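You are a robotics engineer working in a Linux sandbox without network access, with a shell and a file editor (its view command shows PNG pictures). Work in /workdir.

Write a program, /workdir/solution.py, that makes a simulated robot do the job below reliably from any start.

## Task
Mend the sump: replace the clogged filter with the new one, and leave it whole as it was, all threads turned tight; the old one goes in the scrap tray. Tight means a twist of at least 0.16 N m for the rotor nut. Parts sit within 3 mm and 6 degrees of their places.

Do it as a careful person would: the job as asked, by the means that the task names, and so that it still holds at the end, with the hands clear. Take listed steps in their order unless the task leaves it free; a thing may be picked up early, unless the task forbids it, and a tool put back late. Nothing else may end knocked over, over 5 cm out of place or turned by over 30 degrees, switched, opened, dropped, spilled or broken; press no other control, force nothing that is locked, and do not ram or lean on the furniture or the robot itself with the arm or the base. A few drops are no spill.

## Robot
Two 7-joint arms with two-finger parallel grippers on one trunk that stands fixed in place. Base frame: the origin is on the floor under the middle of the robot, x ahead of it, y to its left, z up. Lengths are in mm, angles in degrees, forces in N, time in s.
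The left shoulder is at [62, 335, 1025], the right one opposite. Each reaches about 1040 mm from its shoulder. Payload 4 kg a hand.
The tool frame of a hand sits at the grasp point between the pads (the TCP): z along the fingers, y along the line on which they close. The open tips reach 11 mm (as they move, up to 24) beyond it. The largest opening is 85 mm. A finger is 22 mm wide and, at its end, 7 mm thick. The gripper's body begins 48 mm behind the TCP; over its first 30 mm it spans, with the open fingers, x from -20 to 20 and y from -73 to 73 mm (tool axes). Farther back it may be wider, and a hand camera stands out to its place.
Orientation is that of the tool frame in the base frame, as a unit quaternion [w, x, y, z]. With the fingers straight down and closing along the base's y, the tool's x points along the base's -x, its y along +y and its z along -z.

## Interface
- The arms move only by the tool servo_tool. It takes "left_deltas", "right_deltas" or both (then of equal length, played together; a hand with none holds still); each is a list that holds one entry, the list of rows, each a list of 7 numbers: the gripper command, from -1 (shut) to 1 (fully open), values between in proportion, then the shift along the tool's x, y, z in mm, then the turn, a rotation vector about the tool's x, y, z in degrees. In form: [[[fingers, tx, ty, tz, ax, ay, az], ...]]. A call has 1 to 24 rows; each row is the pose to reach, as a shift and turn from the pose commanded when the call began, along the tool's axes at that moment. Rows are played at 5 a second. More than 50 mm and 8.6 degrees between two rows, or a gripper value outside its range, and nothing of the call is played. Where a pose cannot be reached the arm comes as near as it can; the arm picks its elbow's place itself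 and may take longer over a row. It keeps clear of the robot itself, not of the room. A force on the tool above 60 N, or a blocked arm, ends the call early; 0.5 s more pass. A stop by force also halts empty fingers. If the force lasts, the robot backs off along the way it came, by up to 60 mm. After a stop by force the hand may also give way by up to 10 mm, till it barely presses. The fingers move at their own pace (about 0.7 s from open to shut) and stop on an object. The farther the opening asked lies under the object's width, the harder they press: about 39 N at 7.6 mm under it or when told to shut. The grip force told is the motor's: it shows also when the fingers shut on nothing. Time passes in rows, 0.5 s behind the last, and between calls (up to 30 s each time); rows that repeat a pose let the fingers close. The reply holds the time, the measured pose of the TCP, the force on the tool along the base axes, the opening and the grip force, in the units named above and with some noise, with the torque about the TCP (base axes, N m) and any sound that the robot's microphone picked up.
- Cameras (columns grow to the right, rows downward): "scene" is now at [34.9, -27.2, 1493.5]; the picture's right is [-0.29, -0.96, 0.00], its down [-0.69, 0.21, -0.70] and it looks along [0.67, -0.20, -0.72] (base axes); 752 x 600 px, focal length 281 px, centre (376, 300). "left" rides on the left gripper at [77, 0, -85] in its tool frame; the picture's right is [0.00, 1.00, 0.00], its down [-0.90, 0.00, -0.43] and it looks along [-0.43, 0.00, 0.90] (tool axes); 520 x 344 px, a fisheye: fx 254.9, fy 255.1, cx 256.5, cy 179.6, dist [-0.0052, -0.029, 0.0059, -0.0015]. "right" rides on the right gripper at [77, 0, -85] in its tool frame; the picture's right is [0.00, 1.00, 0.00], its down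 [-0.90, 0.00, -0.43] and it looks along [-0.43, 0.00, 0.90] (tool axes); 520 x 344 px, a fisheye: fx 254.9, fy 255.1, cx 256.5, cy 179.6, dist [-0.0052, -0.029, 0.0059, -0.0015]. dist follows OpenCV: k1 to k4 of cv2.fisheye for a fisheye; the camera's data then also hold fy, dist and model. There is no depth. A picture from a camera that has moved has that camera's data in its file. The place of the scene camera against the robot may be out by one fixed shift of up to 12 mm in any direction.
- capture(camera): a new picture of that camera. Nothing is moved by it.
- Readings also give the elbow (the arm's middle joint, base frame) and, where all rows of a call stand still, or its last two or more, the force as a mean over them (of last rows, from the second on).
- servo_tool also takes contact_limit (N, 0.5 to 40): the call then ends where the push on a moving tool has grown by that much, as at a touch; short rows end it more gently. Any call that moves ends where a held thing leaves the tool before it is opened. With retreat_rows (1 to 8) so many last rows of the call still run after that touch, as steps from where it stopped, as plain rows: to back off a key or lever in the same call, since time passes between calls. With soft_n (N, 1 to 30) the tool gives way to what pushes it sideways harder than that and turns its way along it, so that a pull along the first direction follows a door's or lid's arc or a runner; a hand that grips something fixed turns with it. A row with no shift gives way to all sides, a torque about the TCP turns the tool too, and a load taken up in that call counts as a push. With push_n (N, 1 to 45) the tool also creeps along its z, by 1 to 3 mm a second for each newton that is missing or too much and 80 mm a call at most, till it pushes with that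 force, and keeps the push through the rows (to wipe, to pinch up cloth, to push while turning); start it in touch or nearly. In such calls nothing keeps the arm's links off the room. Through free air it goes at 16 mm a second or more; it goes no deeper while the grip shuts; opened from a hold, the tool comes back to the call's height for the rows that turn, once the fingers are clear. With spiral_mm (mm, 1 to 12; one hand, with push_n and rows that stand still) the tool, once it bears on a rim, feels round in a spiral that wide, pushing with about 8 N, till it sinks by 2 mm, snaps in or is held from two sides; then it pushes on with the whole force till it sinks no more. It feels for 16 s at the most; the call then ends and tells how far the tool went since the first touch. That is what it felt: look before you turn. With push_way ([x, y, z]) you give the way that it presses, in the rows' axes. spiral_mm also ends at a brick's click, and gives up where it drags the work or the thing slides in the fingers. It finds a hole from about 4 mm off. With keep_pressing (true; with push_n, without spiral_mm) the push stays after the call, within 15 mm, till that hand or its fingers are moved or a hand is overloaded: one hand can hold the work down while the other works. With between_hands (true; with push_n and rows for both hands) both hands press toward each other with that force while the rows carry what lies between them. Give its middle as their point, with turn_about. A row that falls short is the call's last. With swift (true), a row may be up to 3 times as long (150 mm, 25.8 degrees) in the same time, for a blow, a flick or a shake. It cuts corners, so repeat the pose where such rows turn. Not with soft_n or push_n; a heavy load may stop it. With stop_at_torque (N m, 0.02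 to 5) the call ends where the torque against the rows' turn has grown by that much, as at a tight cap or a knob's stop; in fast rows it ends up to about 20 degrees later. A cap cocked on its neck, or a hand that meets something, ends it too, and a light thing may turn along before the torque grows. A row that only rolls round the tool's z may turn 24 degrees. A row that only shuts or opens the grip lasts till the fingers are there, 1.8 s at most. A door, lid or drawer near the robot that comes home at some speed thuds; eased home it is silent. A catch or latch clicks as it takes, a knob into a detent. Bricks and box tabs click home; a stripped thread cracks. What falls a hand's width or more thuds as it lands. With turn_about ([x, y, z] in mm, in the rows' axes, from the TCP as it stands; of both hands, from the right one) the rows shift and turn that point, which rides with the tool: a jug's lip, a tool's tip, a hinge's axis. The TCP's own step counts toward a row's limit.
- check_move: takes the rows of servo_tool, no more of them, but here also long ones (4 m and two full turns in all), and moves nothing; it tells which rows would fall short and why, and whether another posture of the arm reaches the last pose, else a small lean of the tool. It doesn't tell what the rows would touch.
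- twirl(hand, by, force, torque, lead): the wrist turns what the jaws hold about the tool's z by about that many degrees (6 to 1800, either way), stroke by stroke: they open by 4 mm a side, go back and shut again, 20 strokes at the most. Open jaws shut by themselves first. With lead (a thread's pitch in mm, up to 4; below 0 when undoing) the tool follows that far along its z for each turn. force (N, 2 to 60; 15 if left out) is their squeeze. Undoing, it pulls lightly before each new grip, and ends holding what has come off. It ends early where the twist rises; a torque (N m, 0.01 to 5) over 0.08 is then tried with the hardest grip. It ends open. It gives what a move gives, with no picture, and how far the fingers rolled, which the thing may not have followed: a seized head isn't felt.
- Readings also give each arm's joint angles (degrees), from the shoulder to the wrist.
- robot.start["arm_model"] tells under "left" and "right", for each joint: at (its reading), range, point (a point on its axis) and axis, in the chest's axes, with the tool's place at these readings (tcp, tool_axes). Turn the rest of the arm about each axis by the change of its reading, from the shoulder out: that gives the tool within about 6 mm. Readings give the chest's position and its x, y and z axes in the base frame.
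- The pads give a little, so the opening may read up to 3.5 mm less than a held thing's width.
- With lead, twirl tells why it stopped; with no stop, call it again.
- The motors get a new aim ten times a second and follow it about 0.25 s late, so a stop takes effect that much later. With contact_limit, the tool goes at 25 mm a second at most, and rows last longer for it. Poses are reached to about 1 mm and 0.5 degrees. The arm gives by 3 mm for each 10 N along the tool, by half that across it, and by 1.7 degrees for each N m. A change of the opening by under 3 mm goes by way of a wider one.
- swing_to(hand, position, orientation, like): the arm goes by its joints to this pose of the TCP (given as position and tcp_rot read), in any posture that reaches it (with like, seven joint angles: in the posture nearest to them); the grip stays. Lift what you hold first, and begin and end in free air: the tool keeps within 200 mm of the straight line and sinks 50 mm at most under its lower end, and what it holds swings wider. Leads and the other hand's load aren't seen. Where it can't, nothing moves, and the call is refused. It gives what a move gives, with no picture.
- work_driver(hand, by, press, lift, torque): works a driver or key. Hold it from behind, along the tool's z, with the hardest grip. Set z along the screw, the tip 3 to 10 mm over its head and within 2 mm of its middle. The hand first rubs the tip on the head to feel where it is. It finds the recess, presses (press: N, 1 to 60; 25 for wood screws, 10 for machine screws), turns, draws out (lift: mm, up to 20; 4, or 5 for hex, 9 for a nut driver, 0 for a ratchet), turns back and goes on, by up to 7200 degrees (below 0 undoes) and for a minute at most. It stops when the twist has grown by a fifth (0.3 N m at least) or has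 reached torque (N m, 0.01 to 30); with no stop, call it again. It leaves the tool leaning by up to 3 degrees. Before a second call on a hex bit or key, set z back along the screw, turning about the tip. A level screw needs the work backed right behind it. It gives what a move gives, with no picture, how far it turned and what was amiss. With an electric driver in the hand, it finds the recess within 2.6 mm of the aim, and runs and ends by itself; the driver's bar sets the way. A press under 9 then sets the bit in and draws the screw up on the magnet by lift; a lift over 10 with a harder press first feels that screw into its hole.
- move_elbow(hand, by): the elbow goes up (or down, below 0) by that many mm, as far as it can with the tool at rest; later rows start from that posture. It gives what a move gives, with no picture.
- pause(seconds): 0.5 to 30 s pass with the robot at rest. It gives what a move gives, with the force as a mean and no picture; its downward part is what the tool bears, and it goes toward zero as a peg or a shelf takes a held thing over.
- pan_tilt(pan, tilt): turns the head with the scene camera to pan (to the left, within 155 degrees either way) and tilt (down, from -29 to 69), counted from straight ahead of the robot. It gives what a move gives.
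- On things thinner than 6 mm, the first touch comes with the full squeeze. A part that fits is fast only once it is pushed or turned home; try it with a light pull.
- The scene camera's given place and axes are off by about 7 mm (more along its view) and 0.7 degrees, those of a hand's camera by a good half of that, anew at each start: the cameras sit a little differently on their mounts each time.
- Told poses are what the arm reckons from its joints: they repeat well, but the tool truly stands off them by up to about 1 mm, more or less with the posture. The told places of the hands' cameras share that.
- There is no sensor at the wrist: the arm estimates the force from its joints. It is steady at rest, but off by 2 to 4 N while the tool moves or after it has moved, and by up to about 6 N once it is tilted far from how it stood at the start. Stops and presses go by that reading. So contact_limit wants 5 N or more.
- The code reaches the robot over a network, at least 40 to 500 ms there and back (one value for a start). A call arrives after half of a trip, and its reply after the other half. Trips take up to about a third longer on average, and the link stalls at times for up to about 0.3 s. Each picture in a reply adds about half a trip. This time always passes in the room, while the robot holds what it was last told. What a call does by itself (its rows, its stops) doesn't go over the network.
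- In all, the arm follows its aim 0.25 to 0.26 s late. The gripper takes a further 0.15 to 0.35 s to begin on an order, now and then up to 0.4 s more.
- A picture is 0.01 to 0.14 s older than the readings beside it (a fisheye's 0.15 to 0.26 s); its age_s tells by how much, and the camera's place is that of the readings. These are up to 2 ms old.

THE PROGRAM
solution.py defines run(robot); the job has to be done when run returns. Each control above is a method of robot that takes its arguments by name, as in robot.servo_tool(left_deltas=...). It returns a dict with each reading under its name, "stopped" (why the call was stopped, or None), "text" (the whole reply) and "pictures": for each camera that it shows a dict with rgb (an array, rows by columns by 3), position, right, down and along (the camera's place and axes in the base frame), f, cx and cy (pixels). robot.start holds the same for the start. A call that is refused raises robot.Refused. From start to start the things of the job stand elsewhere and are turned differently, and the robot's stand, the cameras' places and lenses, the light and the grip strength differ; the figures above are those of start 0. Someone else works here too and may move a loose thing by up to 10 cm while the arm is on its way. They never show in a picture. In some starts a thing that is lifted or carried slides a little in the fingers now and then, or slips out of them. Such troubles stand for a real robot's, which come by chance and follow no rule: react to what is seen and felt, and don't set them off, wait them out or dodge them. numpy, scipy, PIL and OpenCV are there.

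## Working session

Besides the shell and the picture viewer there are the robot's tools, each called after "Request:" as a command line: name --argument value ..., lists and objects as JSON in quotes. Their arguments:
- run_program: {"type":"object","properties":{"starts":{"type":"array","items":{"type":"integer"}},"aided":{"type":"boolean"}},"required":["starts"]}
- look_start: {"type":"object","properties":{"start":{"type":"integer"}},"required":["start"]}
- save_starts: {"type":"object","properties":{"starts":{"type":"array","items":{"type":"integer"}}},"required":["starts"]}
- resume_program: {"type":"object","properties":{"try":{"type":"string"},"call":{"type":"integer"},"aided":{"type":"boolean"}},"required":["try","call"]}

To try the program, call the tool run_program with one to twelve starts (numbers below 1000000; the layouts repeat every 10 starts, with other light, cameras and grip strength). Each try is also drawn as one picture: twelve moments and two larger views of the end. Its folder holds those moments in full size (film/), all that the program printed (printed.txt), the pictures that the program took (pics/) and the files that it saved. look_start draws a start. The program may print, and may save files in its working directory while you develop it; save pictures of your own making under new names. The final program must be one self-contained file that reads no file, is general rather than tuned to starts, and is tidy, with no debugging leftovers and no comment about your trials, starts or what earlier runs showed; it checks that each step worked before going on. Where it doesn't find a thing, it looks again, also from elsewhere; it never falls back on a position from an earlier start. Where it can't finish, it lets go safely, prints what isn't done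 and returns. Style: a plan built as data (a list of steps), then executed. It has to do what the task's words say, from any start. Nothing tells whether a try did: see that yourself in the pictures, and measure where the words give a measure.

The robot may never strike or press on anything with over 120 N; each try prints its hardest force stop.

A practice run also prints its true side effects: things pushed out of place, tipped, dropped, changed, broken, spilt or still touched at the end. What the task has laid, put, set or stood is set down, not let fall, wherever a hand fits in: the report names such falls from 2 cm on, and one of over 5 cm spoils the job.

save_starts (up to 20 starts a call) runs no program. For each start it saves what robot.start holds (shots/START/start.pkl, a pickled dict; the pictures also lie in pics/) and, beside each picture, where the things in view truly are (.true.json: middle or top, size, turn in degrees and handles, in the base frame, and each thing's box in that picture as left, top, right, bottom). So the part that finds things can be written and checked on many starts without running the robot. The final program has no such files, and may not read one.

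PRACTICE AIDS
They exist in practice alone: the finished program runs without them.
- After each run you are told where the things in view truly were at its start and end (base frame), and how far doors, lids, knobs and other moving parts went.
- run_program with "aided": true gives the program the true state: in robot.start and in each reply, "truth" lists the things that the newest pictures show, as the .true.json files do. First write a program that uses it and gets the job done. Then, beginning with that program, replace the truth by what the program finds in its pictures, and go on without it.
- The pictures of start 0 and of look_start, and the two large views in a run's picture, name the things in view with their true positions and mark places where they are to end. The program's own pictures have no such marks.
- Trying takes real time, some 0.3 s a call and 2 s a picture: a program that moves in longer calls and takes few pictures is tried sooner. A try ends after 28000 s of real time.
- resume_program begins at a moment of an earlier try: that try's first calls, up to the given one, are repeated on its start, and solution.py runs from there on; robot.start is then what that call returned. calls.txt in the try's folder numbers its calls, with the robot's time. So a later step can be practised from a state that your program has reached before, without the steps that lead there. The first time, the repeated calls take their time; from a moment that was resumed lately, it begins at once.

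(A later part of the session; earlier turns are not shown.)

```bash
cd /workdir && grep -n -i "basket" solution.py | head -60; ls runs/022_start41 runs/022_start41/pics | head -80
```

```text
3:The sump is taken apart from the top (nut, rotor, basket, strainer), the filters are
394:BASKET = Part("blue basket",
1012:        self.seats = {part: sump @ part.seat for part in (NUT, ROTOR, BASKET, STRAINER, OLD_FILTER)}
1274:        for other in (NUT, BASKET, NEW_FILTER, OLD_FILTER, ROTOR, STRAINER):
1466:        """Rough poses of the sump, from high views in which an orange nut lies by a blue basket."""
1525:        bench.keep_room([STRAINER, ROTOR, BASKET])
1954:    ("take out the basket", Job.bring, (BASKET, ON_BENCH)),
1959:    ("put the basket back", Job.bring, (BASKET, IN_SUMP)),
runs/022_start41:
calls.txt
film
film.png
pics
printed.txt
solution.py

runs/022_start41/pics:
000_left.json
000_left.png
000_right.json
000_right.png
000_scene.json
000_scene.png
007_scene.json
007_scene.png
008_right.json
008_right.png
010_right.json
010_right.png
013_right.json
013_right.png
015_right.json
015_right.png
018_right.json
018_right.png
020_right.json
020_right.png
023_right.json
023_right.png
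025_right.json
025_right.png
028_right.json
028_right.png
030_right.json
030_right.png
033_right.json
033_right.png
035_right.json
035_right.png
054_right.json
054_right.png
058_right.json
058_right.png
063_right.json
063_right.png
067_right.json
067_right.png
069_right.json
069_right.png
078_right.json
078_right.png
083_right.json
083_right.png
086_right.json
086_right.png
089_right.json
089_right.png
098_right.json
098_right.png
101_right.json
101_right.png
104_right.json
104_right.png
106_right.json
106_right.png
111_right.json
111_right.png
113_right.json
113_right.png
115_right.json
115_right.png
125_right.json
125_right.png
130_right.json
130_right.png
134_right.json
134_right.png
136_right.json
```

View /workdir/runs/022_start41/film.png

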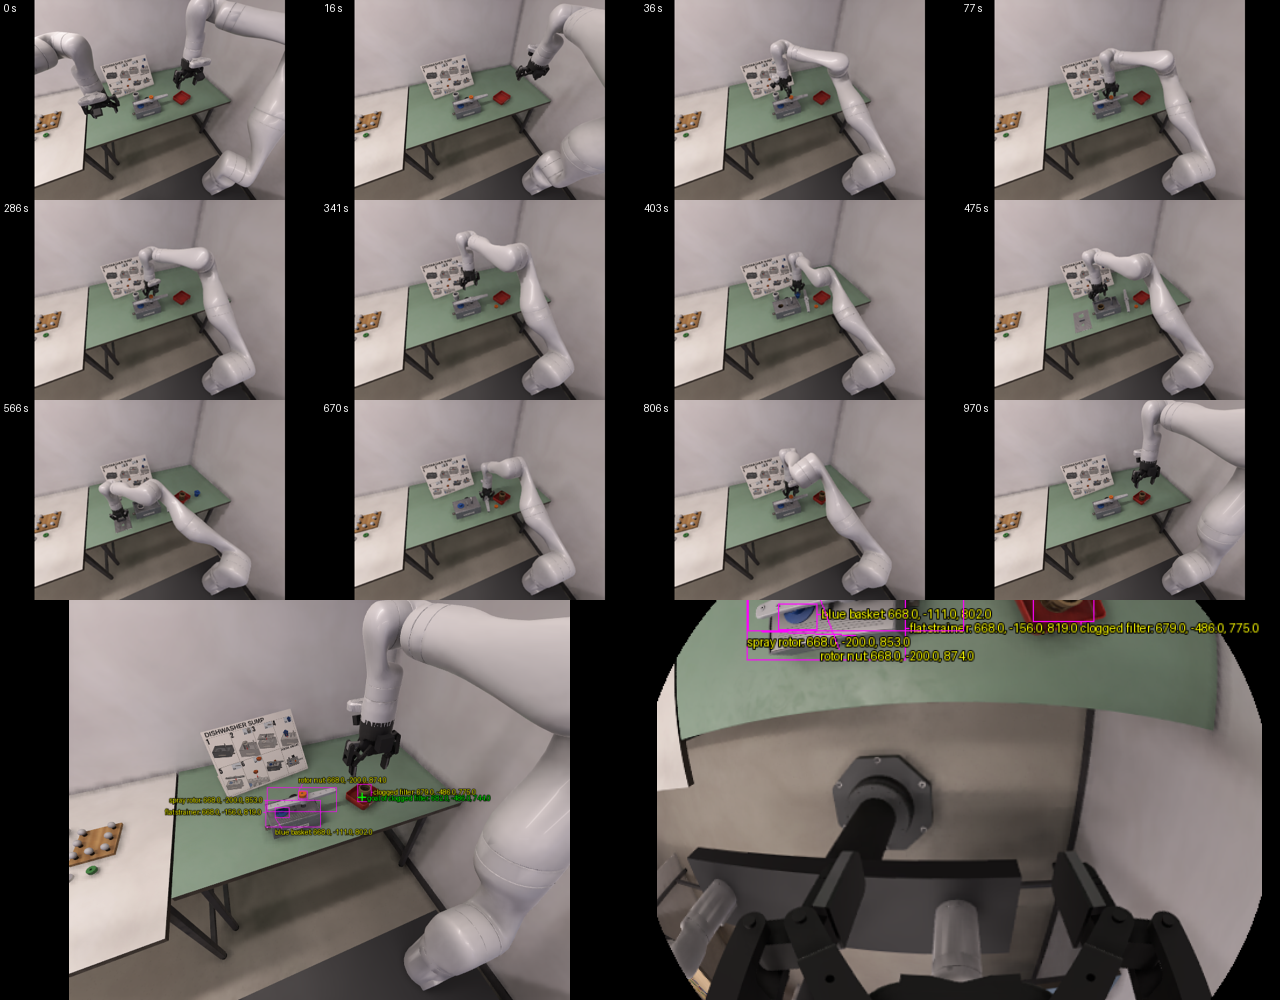

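```bash
cd /workdir && sed -n 200,520p solution.py
```

```text
def box(x0, x1, y0, y1, z0, z1):
    return Prism(rectangle(x0, x1, y0, y1), z0, z1)


class Shape:
    """A thing's solids, and the edges that a camera sees of it."""

    def __init__(self, solids, colour=None, marks=(), drawn=None, core=(), is_round=False):
        self.solids, self.colour, self.marks, self.is_round = solids, colour, list(marks), is_round
        self.drawn = solids if drawn is None else drawn
        self.hull = np.concatenate([s.hull() for s in solids])
        self.middle = (self.hull.min(0) + self.hull.max(0)) / 2
        self.radius = np.linalg.norm(self.hull - self.middle, axis=1).max()
        self.core = np.array(core if len(core) else [self.middle], float)
        self.sketches = {}

    @functools.lru_cache(None)
    def points(self, step):
        """Points all through the thing, at most a step apart."""
        return np.concatenate([self.hull] + [s.filling(step) for s in self.solids])

    def gap(self, points):
        return np.min([s.gap(points) for s in self.solids], axis=0)

    def hides(self, eye, points):
        return np.any([s.crosses(eye, points) for s in self.solids], axis=0)

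    def outline(self, eye):
        """Edge points in view of the eye, their tangents, and which lie on the silhouette.

        On the silhouette the tangents run counter-clockwise round the thing as the eye sees it.
        """
        lines = self.marks + [e for s in self.drawn for e in s.edges(eye)]
        points, tangents = (np.concatenate(part) for part in zip(*lines))
        seen = ~self.hides(eye, points)
        points, tangents = points[seen], tangents[seen]
        side = 1.5 * unit(np.cross(points - eye, tangents))
        right, left = (~self.hides(eye, eye + 4 * (points + s - eye)) for s in (side, -side))
        return points, np.where(left[:, None], -tangents, tangents), right ^ left

    def sketch(self, direction):
        """A sparse outline, kept for each coarse direction of view."""
        if direction not in self.sketches:
            points, tangents, outer = self.outline(
                self.middle + unit(np.array(direction, float)) * (150 + self.radius))
            pick = np.unique(np.linspace(0, len(points) - 1, 56).astype(int))
            self.sketches[direction] = points[pick], tangents[pick], outer[pick]
        return self.sketches[direction]


def gap_between(a, pose_a, b, pose_b):
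    """About how far two shapes are from touching; below 0 where they overlap."""
    rough = length(pose_a(a.middle) - pose_b(b.middle)) - a.radius - b.radius
    if rough > 30:
        return rough
    relative = pose_a.inv() @ pose_b
    return min(a.gap(relative(b.hull)).min(), b.gap(relative.inv()(a.hull)).min())


# ---------------------------------------------------------------- the hand

PAD_DEPTH = 8.0     # from the finger tips back to where the pads bear


def tip_reach(width):
    """How far the finger tips stand beyond the TCP at this opening."""
    return math.sqrt(57.0 ** 2 - (width / 2 - 5) ** 2) - 32.5


def finger_boxes(width):
    """The fingers in the tool frame, as (x0, x1, y0, y1, z0, z1)."""
    tip, y = tip_reach(width), width / 2
    spans = [(11, y, y + 7, tip - 20, tip), (11, y, y + 11, tip - 38, tip - 20),
             (16, y, y + 31, tip - 56, tip - 38), (20, 0, max(66, y + 31), -80, min(-40, tip - 56))]
    return [(-x, x, *sorted((s * y0, s * y1)), z0, z1) for x, y0, y1, z0, z1 in spans for s in (1, -1)]


@functools.lru_cache(None)
def hand_shape(width):
    """The fingers, the hand camera and the wrist, in the tool frame."""
    return Shape([box(*b) for b in finger_boxes(width)]
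                 + [box(40, 98, -22, 22, -130, -72), Cylinder(40, -150, -80), Cylinder(48, -360, -150)])


@functools.lru_cache(None)
def hand_outline(width):
    """A few points round the front of the hand."""
    points = hand_shape(width).hull
    points = points[points[:, 2] > -200]
    return points[np.unique(np.round(points / 16), axis=0, return_index=True)[1]]


class Grip(NamedTuple):
    pose: Pose              # of the tool, in the frame of the part
    width: float
    lean: float             # from the part's axis
    cost: float = 0.0       # of holding the part less well than it can be held
    askew: Pose = None      # of the open tool, if the part is to turn as the fingers shut

    def taking(self, pose):
        """Where the hand goes to take the part from this pose."""
        return pose @ (self.askew or self.pose)

    def rolled(self, angle):
        """The same grip, taken with the hand leaning toward one of its fingers."""
        tips = Pose((0, 0, tip_reach(self.width)))
        return self._replace(askew=self.pose @ tips @ Pose(R=rot(x=angle)) @ tips.inv(),
                             cost=self.cost + 20 + abs(angle))


def grips_on(width, tip_z, azimuths, leans, x=0.0, cost=0.0):
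    """Grips across a part's axis whose finger tips end at tip_z; leans over 90 come from below."""
    grips = []
    for azimuth, lean, side in itertools.product(azimuths, leans, (1, -1)):
        if side > 0 or lean % 180:
            R = rot(z=azimuth) @ rot(y=side * lean) @ FINGERS_DOWN
            dip = PAD_DEPTH * abs(R[2, 2]) + 11 * abs(R[2, 0])
            pads = Pose((x, 0, tip_z + (dip if lean <= 90 else -dip)), R)
            grips.append(Grip(pads.backed(tip_reach(width) - PAD_DEPTH), width, lean, cost))
    return grips


def grips_endwise(z0, z1, tip_x, azimuths):
    """Grips on a part's top and bottom faces whose finger tips end tip_x short of its axis."""
    hands = [Pose((0, 0, (z0 + z1) / 2), rot(z=azimuth) @ rot(y=90) @ FINGERS_DOWN).spun(spin)
             for azimuth in azimuths for spin in (90, -90)]
    return [Grip(hand.backed(tip_reach(z1 - z0) + tip_x), z1 - z0, 90, 30.0) for hand in hands]


# ---------------------------------------------------------------- the things of the job

class Part:
    """A loose thing.  Its frame is at the middle of its foot, with z up as it is built in."""

    def __init__(self, name, shape, rests, seat=(0, 0, 0), entry=0.0, grips=(), exposed=None, token=None):
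        self.name, self.shape = name, shape
        self.rests = rests                  # tilts at which it can lie on something level
        self.seat = Pose(seat)              # its place in the frame of the sump
        self.entry = entry                  # height over that place at which it enters the sump
        self.grips = grips
        self.exposed = exposed or shape     # what can be seen of it when it is built in
        self.token = token                  # a detail that tells it from things of like outline

    def firm_grips(self, most_lean):
        return [grip for grip in self.grips if grip.lean <= most_lean and not grip.cost]


POST_X, WELL_X, FLOOR_Z, PLATE_Z, RIM_Z, STUD_Z = 45.0, -45.0, 50.0, 71.2, 73.0, 139.0
TRAY_FLOOR = 4.0
ROTOR_ARM = np.array([[13, -16.6], [138, -10.7], [138, 10.7], [13, 16.6]])
ROTOR_SOLIDS = [Cylinder(21, 0, 22), Prism(ROTOR_ARM, 3, 18), Prism(-ROTOR_ARM, 3, 18)]
ROTOR_CORE = [(x, 0, 12) for x in (-120, -75, -35, 35, 75, 120)]
STRAINER_TAB = box(0, 10, -20, 20, 2.2, 21)
ALL_ROUND = range(0, 360, 15)
FROM_ABOVE, FROM_BELOW = (0, 8, 16, 24, 32, 40, 50, 60, 70, 80, 90), (100, 115, 130, 145, 160, 180)


def filter_part(name, colour):
    shape = Shape([Cylinder(23.6, 0, 46), Cylinder(26, 46, 62.5)], colour, [circle(21, 62.5)],
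                  core=[(0, 0, 12), (0, 0, 31), (0, 0, 50)], is_round=True)
    exposed = Shape([Cylinder(26, 46, 62.5)], colour, [circle(21, 62.5)],
                    core=[(23, 0, 62), (-23, 0, 62), (0, 23, 62), (0, -23, 62)], is_round=True)
    grips = (grips_on(52, 47, ALL_ROUND, FROM_ABOVE) + grips_on(50, 30, ALL_ROUND, FROM_BELOW)
             + grips_endwise(0, 62.5, -2, ALL_ROUND))
    return Part(name, shape, [0, 90, 180], (WELL_X, 0, 6), 44, grips, exposed)


def rotor_grips(offsets, rolls=(0,)):
    """Grips across the rotor at these distances from its middle."""
    grips = []
    for x, roll in itertools.product(offsets, rolls):
        width = 2 * np.interp(abs(x) - 8, ROTOR_ARM[:2, 0], -ROTOR_ARM[:2, 1]) if x else 42
        for grip in grips_on(width, max(4, 2 + abs(roll) / 2), (0, 180), FROM_ABOVE[:6], x, 0.4 * abs(x)):
            grips.append(grip.rolled(roll) if roll else grip)
    return grips


NUT = Part("rotor nut",
           Shape([Cylinder(9, 0, 5.5), Cylinder(15.8, 5.5, 17)], "orange",
                 [circle(4.1, 17), circle(4.1, 0)], core=[(8, 0, 11), (-8, 0, 11)], is_round=True),
           [0, 90, 180], (POST_X, 0, 125), 14,
           grips_on(32, 5, ALL_ROUND, FROM_ABOVE) + grips_on(32, 14, ALL_ROUND, FROM_BELOW)
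           + grips_on(32, 11, ALL_ROUND, (0, 8), cost=60) + grips_on(32, 10.5, ALL_ROUND, (180, 172), cost=60)
           + grips_endwise(0, 17, -5, ALL_ROUND))
ROTOR = Part("spray rotor",
             Shape(ROTOR_SOLIDS, "grey", [circle(6.3, 22)], core=ROTOR_CORE),
             [0], (POST_X, 0, 102), 37,
             rotor_grips((0, -45, 45, -75, 75, -110, 110), (0, -9, 9, -18, 18)),
             Shape(ROTOR_SOLIDS + [Cylinder(15.8, 28.5, 40)], "grey", drawn=ROTOR_SOLIDS, core=ROTOR_CORE))
ROTOR_END_GRIPS = grips_endwise(3, 19, 85, [0])
ROTOR_EDGE_GRIPS = grips_endwise(0, 22, 5, [90])
NOZZLES = np.array([(s * x, s * y, 19) for x, y in ((45, 3), (72, -3), (99, 3), (126, -3)) for s in (1, -1)])
BASKET = Part("blue basket",
              Shape([Cylinder(17.6, 0, 39.7), Cylinder(27.2, 39.7, 42.5), Cylinder(12.2, 42.5, 61)],
                    "blue", core=[(0, 0, 10), (0, 0, 35), (0, 0, 52)], is_round=True),
              [0, 77, 180], (WELL_X, 0, 32), 38.5,
              grips_on(26, 44, ALL_ROUND, FROM_ABOVE) + grips_on(36, 28, ALL_ROUND, FROM_BELOW)
              + grips_endwise(0, 61, -6, ALL_ROUND),
              Shape([Cylinder(27.2, 39.7, 42.5), Cylinder(12.2, 42.5, 61)], "blue", is_round=True))
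STRAINER = Part("flat strainer",
                Shape([box(-96, 96, -60, 60, 0, 2.2), STRAINER_TAB], "grey",
                      [circle(21, 2.2, WELL_X), circle(10.8, 2.2, POST_X)],
                      core=[(x, y, 1) for x in (-80, 0, 80) for y in (-45, 45)]),
                [0], (0, 0, 69), 70,
                grips_on(40, 4, (0, 180), FROM_ABOVE[:4], 5) + grips_on(10, 4, (90, 270), FROM_ABOVE[:6], 5),
                token=Shape([STRAINER_TAB]))
OLD_FILTER = filter_part("clogged filter", "brown")
NEW_FILTER = filter_part("new filter", "grey")
TRAY = Part("scrap tray",
            Shape([box(-65, 65, -55, 55, 0, TRAY_FLOOR)]
                  + [box(x - 1.5, x + 1.5, -55, 55, 0, 35) for x in (-63.5, 63.5)]
                  + [box(-65, 65, y - 1.5, y + 1.5, 0, 35) for y in (-53.5, 53.5)], "red",
                  drawn=[box(-64, 64, -54, 54, 0, 35)],
                  core=[(x, y, 20) for x in (-45, 45) for y in (-35, 35)]), [0])
LEAFLET = Part("leaflet",
               Shape([box(-210, 210, -148, 148, 0, 2)], "grey",
                     core=[(x, y, 1) for x in (-190, 0, 190) for y in (-138, 138)]), [63])

HOUSING = Shape(
    [box(-100, 100, -64, 64, 0, FLOOR_Z), box(-122, 122, -10, 10, 0, 8),
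     box(7, 54, 64, 105, 0, FLOOR_Z), box(-60, -39, 64, 94, 0, 36),
     Cylinder(10, FLOOR_Z, 102, POST_X), Cylinder(6, 102, 125, POST_X), Cylinder(4, 125, STUD_Z, POST_X)]
    + [box(x - 5, x + 5, -64, 64, FLOOR_Z, RIM_Z) for x in (-95, 95)]
    + [box(-100, 100, y - 5, y + 5, FLOOR_Z, RIM_Z) for y in (-59, 59)])
WHOLE_SUMP = Shape(
    [box(-100, 100, -64, 64, 0, PLATE_Z), Cylinder(21, 102, 124, POST_X),
     Cylinder(15.8, 130.5, 142, POST_X), Cylinder(27.2, 71.7, 74.5, WELL_X),
     Cylinder(12.2, 74.5, 93, WELL_X)],
    marks=[circle(4.1, 142, POST_X)] + polygon(rectangle(-96, 96, -60, 60), PLATE_Z)
    + polygon(rectangle(-100, 100, -64, 64), RIM_Z))
WHOLE_SUMP.drawn = WHOLE_SUMP.solids[1:]
NUT_MIDDLE = NUT.seat((0, 0, 11))


# ---------------------------------------------------------------- vision

TABLE_CHROMA = np.array([-0.19, -0.135])       # log(R/G), log(B/G) of the bench top
FREE = (30.0, 30.0, 30.0, 30.0, 30.0, 30.0)    # leeway of a fit: shifts along and turns about x, y, z
LEVEL = (30.0, 30.0, 0.3, 0.0, 0.0, 30.0)


def chroma(rgb):
    logs = np.log(cv2.GaussianBlur(rgb.astype(np.float32), (0, 0), 1.0) + 6)
    return logs[..., [0, 2]] - logs[..., [1]]


def vivid(colours):
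    """The colours, with hue counting for more than brightness."""
    mean = colours.mean(-1, keepdims=True)
    return mean * np.float32(0.58) + (colours - mean) * np.float32(1.5)


def colour_cast(rgb):
    """The camera's colour cast, judged by the green bench top."""
    ab = chroma(rgb)
    green = (ab.sum(-1) < -0.2) & (ab.max(-1) < 0.03) & (rgb[..., 1] > 45)
    return np.median(ab[green], axis=0) - TABLE_CHROMA if green.sum() > 500 else np.zeros(2)


def camera_pose(picture):
    axes = np.array([picture["right"], picture["down"], picture["along"]], float).T
    return Pose(picture["position"], Rotation.from_matrix(axes).as_matrix())


class View:
    """A picture with its camera, and the maps that outlines are scored on."""

    def __init__(self, picture, cast):
        self.rgb = np.asarray(picture["rgb"])
        self.told = self.camera = camera_pose(picture)
        self.focal = np.array([picture["f"], picture.get("fy", picture["f"])])
        self.centre = np.array([picture["cx"], picture["cy"]])
        self.dist = picture.get("dist") if picture.get("model") == "fisheye" else None
        self.chroma = chroma(self.rgb) - np.float32(cast)
        self.smooth = cv2.GaussianBlur(self.rgb.astype(np.float32), (0, 0), 0.7) + 18
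        self.tone = vivid(np.log(self.smooth))
        self.usable = np.zeros(self.rgb.shape[:2], np.uint8)
        self.usable[3:-3, 3:-3] = 1
        if self.dist is not None:
            rows, columns = np.indices(self.usable.shape)
            self.usable[np.hypot(columns - self.centre[0], rows - self.centre[1]) > 1.02 * self.focal[0]] = 0
        self.hand, self.maps = None, {}

    def blank(self, image, points, border):
        """Clear the patch of the image that the points span."""
        hull = cv2.convexHull(self.project(points).round().astype(np.int32))
        cv2.fillConvexPoly(image, hull, 0)
        cv2.polylines(image, [hull], True, 0, 2 * border - 1)

    def mask(self, points, border=2):
        self.blank(self.usable, points, border)
        self.maps = {}

    def mask_fingers(self, width):
        for b in finger_boxes(width):
            corners = self.hand(list(itertools.product(b[0:2], b[2:4], b[4:6])))
            self.mask((corners[:, None] + corners[None]).reshape(-1, 3) / 2)

    def project(self, points):
        q = (points - self.camera.p) @ self.camera.R
        if self.dist is None:
            return q[..., :2] / np.maximum(q[..., 2:], 1.0) * self.focal + self.centre
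        r = np.hypot(q[..., 0], q[..., 1]) + 1e-9
        t = np.minimum(np.arctan2(r, q[..., 2]), 1.6)
        return q[..., :2] * (t * self.distortion(t) / r)[..., None] * self.focal + self.centre

    def distortion(self, t):
        t2, k = t * t, self.dist
        return 1 + t2 * (k[0] + t2 * (k[1] + t2 * (k[2] + t2 * k[3])))

    def ray(self, pixel):
        m = (np.asarray(pixel, float) - self.centre) / self.focal
        if self.dist is not None:
            t = d = np.linalg.norm(m) + 1e-9
            for _ in range(10):
                t = d / self.distortion(t)
            m = m * math.tan(t) / d
        return unit(self.camera.R @ np.r_[m, 1.0])
```

```bash
cd /workdir && sed -n 520,1000p solution.py
```

```text
    def on_level(self, pixel, z):
        ray = self.ray(pixel)
        return self.camera.p + ray * (z - self.camera.p[2]) / min(ray[2], -1e-3)

    def at(self, image, pixels):
        rows, columns = self.usable.shape
        return image[np.clip(pixels[..., 1] + 0.5, 0, rows - 1).astype(np.int32),
                     np.clip(pixels[..., 0] + 0.5, 0, columns - 1).astype(np.int32)]

    def brightness(self, patches):
        """The log brightness at the points of those patches that are in full view."""
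        pixels = self.project(patches)
        return np.log(self.at(self.smooth, pixels).mean(-1))[self.at(self.usable, pixels).all(1)]

    def likeness(self, colour):
        """How much each pixel is of that colour, from 0 to 1."""
        if colour not in self.maps:
            a, b = self.chroma[..., 0], self.chroma[..., 1]
            lit = ramp(self.rgb[..., 1], 20, 35)
            self.maps[colour] = np.float32({
                "green": lambda: ramp(a + b, -0.14, -0.22) * ramp(np.maximum(a, b), 0.02, -0.04) * lit,
                "grey": lambda: ramp(np.hypot(a + 0.01, b - 0.05), 0.19, 0.12),
                "orange": lambda: ramp(a, 0.22, 0.36) * ramp(b + 0.3 * a, -0.02, -0.12),
                "red": lambda: ramp(a, 0.3, 0.5) * ramp(b + 0.3 * a, -0.05, 0.05),
                "blue": lambda: ramp(b - a, 0.24, 0.38) * ramp(b, 0.1, 0.2),
                "brown": lambda: ramp(a - b, 0.1, 0.22) * ramp(a, -0.02, 0.04) * ramp(a, 0.45, 0.3),
            }[colour]())
        return self.maps[colour]

    def blobs(self, colour, least=8):
        """Middles and areas of the patches of a colour, the largest first."""
        mask = np.uint8(self.likeness(colour) > 0.5) & self.usable
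        _, _, stats, middles = cv2.connectedComponentsWithStats(mask)
        found = [(m, s[cv2.CC_STAT_AREA]) for m, s in zip(middles[1:], stats[1:])]
        return sorted((f for f in found if f[1] >= least), key=lambda f: -f[1])

    def field(self, colour, blur):
        """Per pixel: the edges' direction (as a doubled angle), the colour's slope, and use."""
        if (colour, blur) not in self.maps:
            gx, gy = (cv2.Sobel(self.tone, cv2.CV_32F, dx, 1 - dx, scale=0.125) for dx in (1, 0))
            xx, yy, xy = (gx * gx).sum(-1), (gy * gy).sum(-1), (gx * gy).sum(-1)
            gain = np.tanh(np.sqrt(xx + yy) / 0.035) / (xx + yy + 1e-4) * self.usable
            edges = cv2.GaussianBlur(np.dstack([(xx - yy) * gain, 2 * xy * gain]), (0, 0), blur)
            edges *= math.hypot(1, blur / 1.5)
            edges /= np.maximum(1, np.linalg.norm(edges, axis=-1, keepdims=True))
            like = cv2.GaussianBlur(self.likeness(colour), (0, 0), blur)
            slope = [cv2.Sobel(like, cv2.CV_32F, dx, 1 - dx, scale=0.31 * math.hypot(blur, 1))
                     for dx in (1, 0)]
            self.maps[colour, blur] = np.dstack([edges, *slope, np.float32(self.usable)])
        return self.maps[colour, blur]

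    def normals(self, points, tangents):
        """Pixels of edge points and their normals; those of a silhouette point outward."""
        pixels = self.project(points)
        t = unit(self.project(points + 0.5 * tangents) - pixels)
        return pixels, np.stack([-t[..., 1], t[..., 0]], -1)

    def nearest_edges(self, pixels, normals, reach):
        """Distance along each normal to the likeliest edge in the picture, and its weight."""
        steps = np.arange(-reach - 1, reach + 1.01, 0.5)
        grid = np.float32(pixels[:, None] + normals[:, None] * steps[:, None])
        tone = cv2.remap(self.smooth, grid[..., 0], grid[..., 1], cv2.INTER_CUBIC)
        tone = vivid(tone / np.maximum(tone.mean(1, keepdims=True), 18))
        slope = np.linalg.norm(tone[:, 2:] - tone[:, :-2], axis=-1)
        before, here, after, steps = slope[:, :-2], slope[:, 1:-1], slope[:, 2:], steps[2:-2]
        merit = ((here >= before) & (here > after)) * np.minimum(here, 0.12) * np.exp(-(steps / reach) ** 2)
        best = np.arange(len(pixels)), merit.argmax(1)
        bend = np.minimum(before[best] - 2 * here[best] + after[best], -1e-6)
        offset = steps[best[1]] + np.clip(0.25 * (before[best] - after[best]) / bend, -0.25, 0.25)
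        return offset, (merit[best] > 0) * ramp(here[best], 0.015, 0.07)


def score_poses(shape, many, views, blur):
    """How well the shape's outline and colour match the views at each of many poses."""
    p, R = many.p, many.R
    total, weight = np.zeros(len(p)), np.zeros(len(p))
    for view in views:
        field, frames = view.field(shape.colour, blur), R
        eye = unit(np.einsum("nij,ni->nj", R, view.camera.p - p) - shape.middle)
        if shape.is_round:
            frames = R @ Rotation.from_rotvec(np.outer(np.arctan2(eye[:, 1], eye[:, 0]), UP)).as_matrix()
            eye = np.c_[np.hypot(eye[:, 0], eye[:, 1]), 0 * eye[:, 0], eye[:, 2]]
        keys, group = np.unique(np.round(eye * (9 if shape.is_round else 3)), axis=0, return_inverse=True)
        for k, key in enumerate(keys):
            members = np.flatnonzero(group.ravel() == k)
            points, tangents, outer = shape.sketch(tuple(key))
            for some in np.array_split(members, 1 + len(members) // 4000):
                turn = frames[some].transpose(0, 2, 1)
                pixels, normal = view.normals(points @ turn + p[some, None], tangents @ turn)
                c2, s2, gx, gy, use = np.moveaxis(view.at(field, pixels), -1, 0)
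                nx, ny = normal[..., 0], normal[..., 1]
                edge = (c2 * (nx * nx - ny * ny) + 2 * s2 * nx * ny) * use
                contrast = -(gx * nx + gy * ny) * use * outer
                total[some] += 0.6 * edge.mean(1) + 0.4 * contrast.sum(1) / max(1, outer.sum())
                weight[some] += use.mean(1)
    return total / np.maximum(weight, 0.5 * weight + 0.3 * len(views))


def colour_share(shape, many, views):
    """At each pose, the share of the shape's core that shows its colour."""
    total, weight = np.zeros(len(many.p)), np.full(len(many.p), 1e-6)
    for view in views:
        like = cv2.dilate(view.likeness(shape.colour), np.ones((5, 5)))
        for some in np.array_split(np.arange(len(total)), 1 + len(total) // 20000):
            pixels = view.project(many[some](shape.core))
            use = view.at(view.usable, pixels)
            total[some] += (view.at(like, pixels) * use).sum(1)
            weight[some] += use.sum(1)
    return total / weight


def edge_equations(shape, pose, view, reach):
    """Edge points of the shape, their pixel offsets from the picture's edges, and weights.

    Also gives how each offset changes as its point moves.
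    """
    points, tangents, _ = shape.outline(pose.inv()(view.camera.p))
    points = pose(points)
    pixels, normals = view.normals(points, tangents @ pose.R.T)
    keep = view.at(view.usable, pixels) > 0
    points, pixels, normals = points[keep], pixels[keep], normals[keep]
    if not len(points):
        return points, np.zeros(0), np.zeros(0), points
    offset, weight = view.nearest_edges(pixels, normals, reach)
    rate = np.stack([((view.project(points + d) - pixels) * normals).sum(1) for d in 0.1 * np.eye(3)], 1)
    return points, offset, weight / (1 + (offset / (0.25 * reach)) ** 2), rate / 0.1


def motion_rates(points, rate, pivot, frame):
    """Change of the offsets with shifts along, and turns about, the frame's axes."""
    return np.c_[rate @ frame, np.radians(np.cross(points - pivot, rate) @ frame)]


def moved(pose, step, pivot, frame):
    turn = rot(*(frame @ step[3:]))
    return Pose(pivot + turn @ (pose.p - pivot) + frame @ step[:3], turn @ pose.R)


def refine(shape, pose, views, leeway, frame=np.eye(3), pivot=None, reaches=(4, 3, 2.5, 2, 2)):
    """Fit the pose to the pictures' edges, within a leeway about the pivot."""
    pivot = pose(shape.middle) if pivot is None else pivot
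    leeway, total, start = np.array(leeway, float), np.zeros(6), pose
    for reach in reaches:
        lhs, rhs = np.eye(6), -total
        for view in views:
            points, offset, weight, rate = edge_equations(shape, pose, view, reach)
            J = motion_rates(points, rate, pivot, frame) * leeway
            lhs, rhs = lhs + J.T @ (J * weight[:, None]), rhs + J.T @ (offset * weight)
        total = total + np.linalg.solve(lhs, rhs)
        pose = moved(start, total * leeway, pivot, frame)
    return pose


def support(shape, pose, views):
    """The share of the shape's edges that the pictures show just where they should be."""
    found, count = 0.0, 0
    for view in views:
        _, offset, weight, _ = edge_equations(shape, pose, view, 4)
        found, count = found + (np.minimum(1, 3 * weight) * ramp(abs(offset), 1.6, 0.8)).sum(), count + len(offset)
    return found / max(count, 30)


def search(shape, many, views, spread, frame=np.eye(3), pivot=None, seeds=30):
    """Climb from the likeliest of many poses to where the outline matches best.

    spread: size of the first trial steps, along and about the frame's axes.
    pivot: the point of the shape that it is turned about.
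    """
    many = many[colour_share(shape, many, views) > 0.55]
    if not len(many.p):
        return []
    many = many[np.argsort(-score_poses(shape, many, views, 4.0))[:seeds]]
    n, trials, random = len(many.p), 24, np.random.default_rng(0)
    pivot = shape.middle if pivot is None else pivot
    for blur, size in ((4.0, 1.0), (4.0, 0.8), (2.5, 0.6), (2.5, 0.4), (1.3, 0.3), (1.3, 0.2), (1.3, 0.12)):
        steps = random.normal(size=(n * trials, 6)) * np.array(spread) * size
        steps *= random.random((n * trials, 6)) < 0.6
        steps[::trials] = 0
        many = many[np.repeat(np.arange(n), trials)]
        R = Rotation.from_rotvec(steps[:, 3:] @ frame.T, degrees=True).as_matrix() @ many.R
        many = Pose(many.p + (many.R - R) @ pivot + steps[:, :3] @ frame.T, R)
        scores = score_poses(shape, many, views, blur).reshape(n, trials)
        many, scores = many[np.arange(n) * trials + scores.argmax(1)], scores.max(1)
    return [many[i] for i in np.argsort(-scores)[:4]]


def merit(shape, pose, views):
    """How sure a fit is: about 0.4 for clutter, 0.7 or more for a thing in plain view."""
    return (0.6 * support(shape, pose, views) + 0.5 * score_poses(shape, pose[None], views, 1.3)[0]
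            - 0.3 * (1 - colour_share(shape, pose[None], views)[0]))


def wrong_end_up(nut, views):
    """How plainly the nut's upper end belies its pose: the boss shows as a ring, the top is plain."""
    upright = nut.tilt < 90
    spokes = nut((0, 0, 17 * upright)) + unit(circle(9, 0)[0])[:, None] * np.arange(7, 12, 0.5)[:, None]
    light = np.concatenate([view.brightness(spokes) for view in views])
    return ramp(np.median(np.ptp(light, axis=1)), 0.08, 0.14 if upright else 0.05) if len(light) > 8 else 0.0


def part_merit(part, pose, views, built_in=False):
    doubt = 0.35 * ramp(support(part.token, pose, views), 0.35, 0.2) if part.token else 0.0
    if part is NUT and not 20 < pose.tilt < 160:
        doubt = 0.45 * wrong_end_up(pose, views)
    return merit(part.exposed if built_in else part.shape, pose, views) - doubt


def resting_poses(part, tilt, level, places, step):
    """Poses of a part that lies at this tilt on a level surface, its middle over the places."""
    shape, lean = part.shape, rot(x=tilt)
    lift = level - (shape.hull @ lean.T)[:, 2].min()
    yaws = [0.0] if shape.is_round and tilt in (0, 180) else np.arange(0, 360, step)
    R = np.repeat([rot(z=yaw) @ lean for yaw in yaws], len(places), 0)
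    return Pose(np.c_[np.tile(places, (len(yaws), 1)) - (R @ shape.middle)[:, :2], np.full(len(R), lift)], R)


def places_round(centre, radius, step):
    grid = np.mgrid[-radius:radius + 1:step, -radius:radius + 1:step].reshape(2, -1).T
    return grid[np.linalg.norm(grid, axis=1) <= radius] + np.asarray(centre)[:2]


def find_resting(part, views, level, places, tilts):
    """Likely poses of a part at rest on a level surface, each with its merit."""
    shape, found = part.shape, []
    on_top = np.c_[places, np.full(len(places), level + shape.middle[2])]
    near_colour = np.zeros(len(places), bool)
    for view in views:
        like = cv2.dilate(view.likeness(shape.colour) * view.usable, np.ones((15, 15)))
        near_colour |= view.at(like, view.project(on_top)) > 0.5
    if near_colour.any():
        for tilt in tilts:
            step = np.clip(600.0 / shape.radius, 3.5, 20.0)
            many = resting_poses(part, tilt, level, places[near_colour], step)
            for pose in search(shape, many, views, (4, 4, 0, 0, 0, step / 2)):
                pose = refine(shape, pose, views, LEVEL)
                found.append((part_merit(part, pose, views), pose))
    return found


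def best_of(fits):
    return max([(0.0, None), *fits], key=lambda fit: fit[0])


def find_in_hand(part, expected, pads, view):
    """The pose of a held part, which may have slid between the pads."""
    shape, frame = part.shape, view.hand.R
    slides = Pose.stack([moved(expected, np.array([x, 0, z, 0, turn, 0]), pads, frame)
                         for x in (-8, -4, 0, 4, 8) for z in range(-8, 21, 4) for turn in range(-40, 41, 5)])
    roll = 0 if shape.is_round else 3
    found = search(shape, slides, [view], (2, 0, 2, 0, 3, roll), frame, expected.inv()(pads))
    fits = [refine(shape, pose, [view], (2, 0.1, 2, 0.1, give, roll), frame, pads)
            for pose in [expected] + found for give in (0.1, 2)]
    return max(fits, key=lambda pose: merit(shape, pose, [view])
               - ramp(np.array(expected.apart(pose)), 0, 7) @ [0.07, 0.13])


def turned_like(part, pose, other):
    """Of the poses that look alike, the one that is turned most like the other."""
    turn = twist(pose.R.T @ other.R)
    if part.shape.is_round:
        return pose.spun(turn)
    return pose.spun(180) if part is not STRAINER and abs(turn) > 90 else pose


def nozzle_contrast(rotor, view):
    """How much darker than round about the picture is where an upright rotor has its nozzles."""
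    light = view.brightness(rotor(NOZZLES[:, None] + places_round((0, 0), 3, 0.5) @ np.eye(2, 3)))
    return np.median(np.median(light, axis=1) - light.min(1)) if len(light) else 0.0


def calibrate(views, sump, correction, reaches):
    """Fit the hand camera's mounting error and the sump's pose to several views at once."""
    leeway = np.array([5, 5, 5, 0.5, 0.5, 0.5, 20, 20, 20, 0, 0, 10.0])
    total = np.r_[correction.p, rotvec(correction.R), np.zeros(6)] / np.maximum(leeway, 1e-9)
    start = sump
    for reach in reaches:
        lhs, rhs = np.eye(12), -total
        for view in views:
            view.camera = view.told @ correction
            points, offset, weight, rate = edge_equations(WHOLE_SUMP, sump, view, reach)
            J = np.c_[-motion_rates(points, rate, view.camera.p, view.told.R),
                      motion_rates(points, rate, sump.p, np.eye(3))] * leeway
            lhs, rhs = lhs + J.T @ (J * weight[:, None]), rhs + J.T @ (offset * weight)
        total = total + np.linalg.solve(lhs, rhs)
        step = total * leeway
        correction, sump = Pose(step[:3], rot(*step[3:6])), moved(start, step[6:], start.p, np.eye(3))
    for view in views:
        view.camera = view.told @ correction
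    return sump, correction


def triangulate(views, pixels, trust=1e3):
    """The point that the pixels show and, with little trust in its place, the camera's shift."""
    rows, values = [np.c_[np.zeros((3, 3)), trust * np.eye(3)]], [np.zeros(3)]
    for view, pixel in zip(views, pixels):
        ray = view.ray(pixel)
        across = np.eye(3) - np.outer(ray, ray)
        rows.append(np.c_[across, -across @ view.camera.R])
        values.append(across @ view.camera.p)
    solution = np.linalg.lstsq(np.vstack(rows), np.concatenate(values), rcond=None)[0]
    return solution[:3], solution[3:]


def sumps_in(views):
    """Rough poses of the sump from two views: a nut-sized orange patch with blue beside it."""
    found = []
    for blobs in itertools.product(*(view.blobs("orange", 12)[:12] for view in views)):
        nut, _ = triangulate(views, [middle for middle, _ in blobs])
        scales = [length(nut - view.camera.p) / view.focal[0] for view in views]
        miss = sum(length(view.project(nut) - b[0]) * s for view, b, s in zip(views, blobs, scales))
        sizes = np.array([2 * math.sqrt(b[1] / math.pi) * s for b, s in zip(blobs, scales)])
        to_nut = [nut - view.on_level(middle, nut[2] - 55) for view in views for middle, _ in view.blobs("blue", 12)]
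        to_nut = [v for v in to_nut if abs(length(v[:2]) - (POST_X - WELL_X)) < 35]
        if miss < 40 and abs(sizes - 31).max() < 10 and to_nut:
            R = rot(z=bearing(to_nut[0]))
            found.append((abs(sizes - 31).sum() + 0.2 * miss, Pose(nut - R @ NUT_MIDDLE, R)))
    return [pose for _, pose in sorted(found, key=lambda f: f[0])]


# ---------------------------------------------------------------- the arm

WRIST_BEHIND = 309.5
MAX_WRIST_REACH = 722.0
MAX_WIND = 135.0


class Trouble(Exception):
    """A move did not go as planned; looking again and another try may mend it."""


class Missing(Trouble):
    """A thing was looked for everywhere, in vain."""


class Blocked(Trouble):
    """There is no room for the fingers round a part."""


class Failure(Exception):
    """A step cannot be done."""


def hand_rotation(yaw, lean=(0.0, 0.0, 0.0)):
    return rot(*lean) @ rot(z=yaw) @ FINGERS_DOWN


def lean_and_yaw(R):
    return swing(-UP, R[:, 2]), twist(R @ FINGERS_DOWN)


class Arm:
    """One arm.  Every move is counted from the measured pose, so errors do not add up."""

    def __init__(self, robot, side):
        self.robot, self.side = robot, side
        self.sign = 1.0 if side == "left" else -1.0
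        chest = Pose(robot.start["chest position"], np.array(robot.start["chest axes"]).T)
        self.shoulder = chest(robot.start["arm_model"][side]["point"][1])
        self.read(robot.start)
        self.opening = self.width

    def read(self, reply):
        w, x, y, z = reply[self.side + "_tcp_rot"]
        self.pose = Pose(reply[self.side + "_position"], Rotation.from_quat([x, y, z, w]).as_matrix())
        self.width = reply[self.side + "_width"]
        self.joints = reply[self.side + "_joint angles"]
        return reply["stopped"]

    def to_wrist(self, pose):
        return pose.p - WRIST_BEHIND * pose.axis - self.shoulder

    def heading(self, point):
        return bearing(point - self.shoulder)

    def wind(self, pose):
        """About how far the last joint is wound from the middle of its range."""
        return wrap(twist(pose.R @ FINGERS_DOWN) - bearing(self.to_wrist(pose)) - 180)

    def strain(self, pose, lift=0.0):
        """How awkward the pose is; infinite where it cannot be reached, or not lifted from."""
        reach = np.maximum(length(self.to_wrist(pose)), length(self.to_wrist(pose.raised(lift))))
        wind, lean = abs(self.wind(pose)), 180 - pose.tilt
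        cost = lean + 0.1 * wind + 0.4 * np.maximum(0, reach - 700)
        return np.where((300 < reach) & (reach < MAX_WRIST_REACH) & (wind < MAX_WIND) & (lean < 82),
                        cost, np.inf)

    def within_reach(self, pose):
        """The pose, drawn level toward the shoulder as far as reach needs."""
        wrist = self.to_wrist(pose)
        level = wrist * [1, 1, 0]
        excess = length(level) - np.sqrt(np.maximum(MAX_WRIST_REACH ** 2 - wrist[..., 2] ** 2, 0))
        return pose.shifted(-np.maximum(excess, 0)[..., None] * unit(level))

    def facing(self, point, back=0.0, wind=0.0, lean=0.0):
        """The pose with the tool's axis through the point, leaning outward as far as reach needs."""
        heading = self.heading(point)
        for outward in np.arange(lean, 50, 3.0):
            pose = Pose(point, hand_rotation(heading + 180 + wind, rot(z=heading) @ [0, -outward, 0]))
            if length(self.to_wrist(pose.backed(back))) < MAX_WRIST_REACH - 12:
                break
        return self.within_reach(pose.backed(back))

    def play(self, poses, **options):
        """Run through the poses; returns why the arm stopped early, or None."""
        fingers = float(np.clip(self.opening / 42.5 - 1, -1, 1))
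        for i in range(0, len(poses), 24):
            base = self.pose.inv()
            rows = [[fingers, *map(float, step.p), *map(float, rotvec(step.R))]
                    for step in (base @ pose for pose in poses[i:i + 24])]
            try:
                stopped = self.read(self.robot.servo_tool(**{self.side + "_deltas": [rows]}, **options))
            except self.robot.Refused as refusal:
                stopped = str(refusal)
            if stopped:
                return stopped
        return None

    def path(self, start, goal, step, least=1):
        """Poses from start to goal, turning the way round that the last joint allows."""
        (lean0, yaw0), (lean1, yaw1) = lean_and_yaw(start.R), lean_and_yaw(goal.R)
        wound = -self.sign * self.joints[6]
        turn = wrap(yaw1 - yaw0)
        if abs(turn) > 30:
            turn = (self.wind(goal) - wound - wrap(self.wind(start) - wound)
                    + wrap(bearing(self.to_wrist(goal)) - bearing(self.to_wrist(start))))
        n = math.ceil(max(length(goal.p - start.p) / step, (abs(turn) + length(lean1 - lean0)) / 7.0, least))
        return [Pose(start.p + (goal.p - start.p) * t,
                     hand_rotation(yaw0 + turn * t, lean0 + (lean1 - lean0) * t))
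                for t in np.arange(1, n + 1) / n]

    def move(self, goal, step=30.0, **options):
        return self.play(self.path(self.pose, goal, step) + [goal], **options)

    def settle(self, goal, tolerance=0.6):
        """Take out the little that is left between the measured pose and the goal."""
        for _ in range(2):
            if max(self.pose.apart(goal)) < tolerance or self.move(goal, 2.0):
                break

    def swing(self, goal):
        """Go to the pose by the joints, into the plain elbow-up posture."""
        x, y, z, w = map(float, Rotation.from_matrix(goal.R).as_quat())
        like = [-self.sign * bearing(self.to_wrist(goal)), 10, 0, 85, 0, 85, -self.sign * self.wind(goal)]
        try:
            self.read(self.robot.swing_to(hand=self.side, position=[float(v) for v in goal.p],
                                          orientation=[w, x, y, z], like=[float(v) for v in like]))
        except self.robot.Refused:
            self.move(goal)

    def set_opening(self, opening):
        self.opening = opening
        return self.play([self.pose])

    def twirl(self, by, **options):
        """Turn what the fingers are round; returns why the turning stopped early, if it did."""
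        try:
            return self.read(self.robot.twirl(hand=self.side, by=by, force=30, **options)) or ""
        except self.robot.Refused as refusal:
            return str(refusal)


# ---------------------------------------------------------------- the bench

CELL = 5.0
TALLEST_THING = 62.0
WALL = 1000.0
EASY_FITS, TIGHT_FITS = [(16, 6), (9, 2)], [(6, -2)]        # play of the open fingers, margin round them
DEAD_END = 400.0    # cost of a pose that leads nowhere
STAND_OFF = 45.0    # from a grip back to where the hand has a last look
ROBOT_SPACE = [(0.0, -735.0, 0.0), (0.0, 735.0, 0.0)]      # is free of walls, as far as the bench
ON_BENCH, IN_TRAY, IN_SUMP = "on the bench", "in the scrap tray", "in the sump"


def grown(cells, by):
    return cv2.dilate(cells, cv2.getStructuringElement(cv2.MORPH_ELLIPSE, (2 * round(by / CELL) + 1,) * 2))


def depth_within(cells):
    return CELL * cv2.distanceTransform(cells, cv2.DIST_L2, 5)
```

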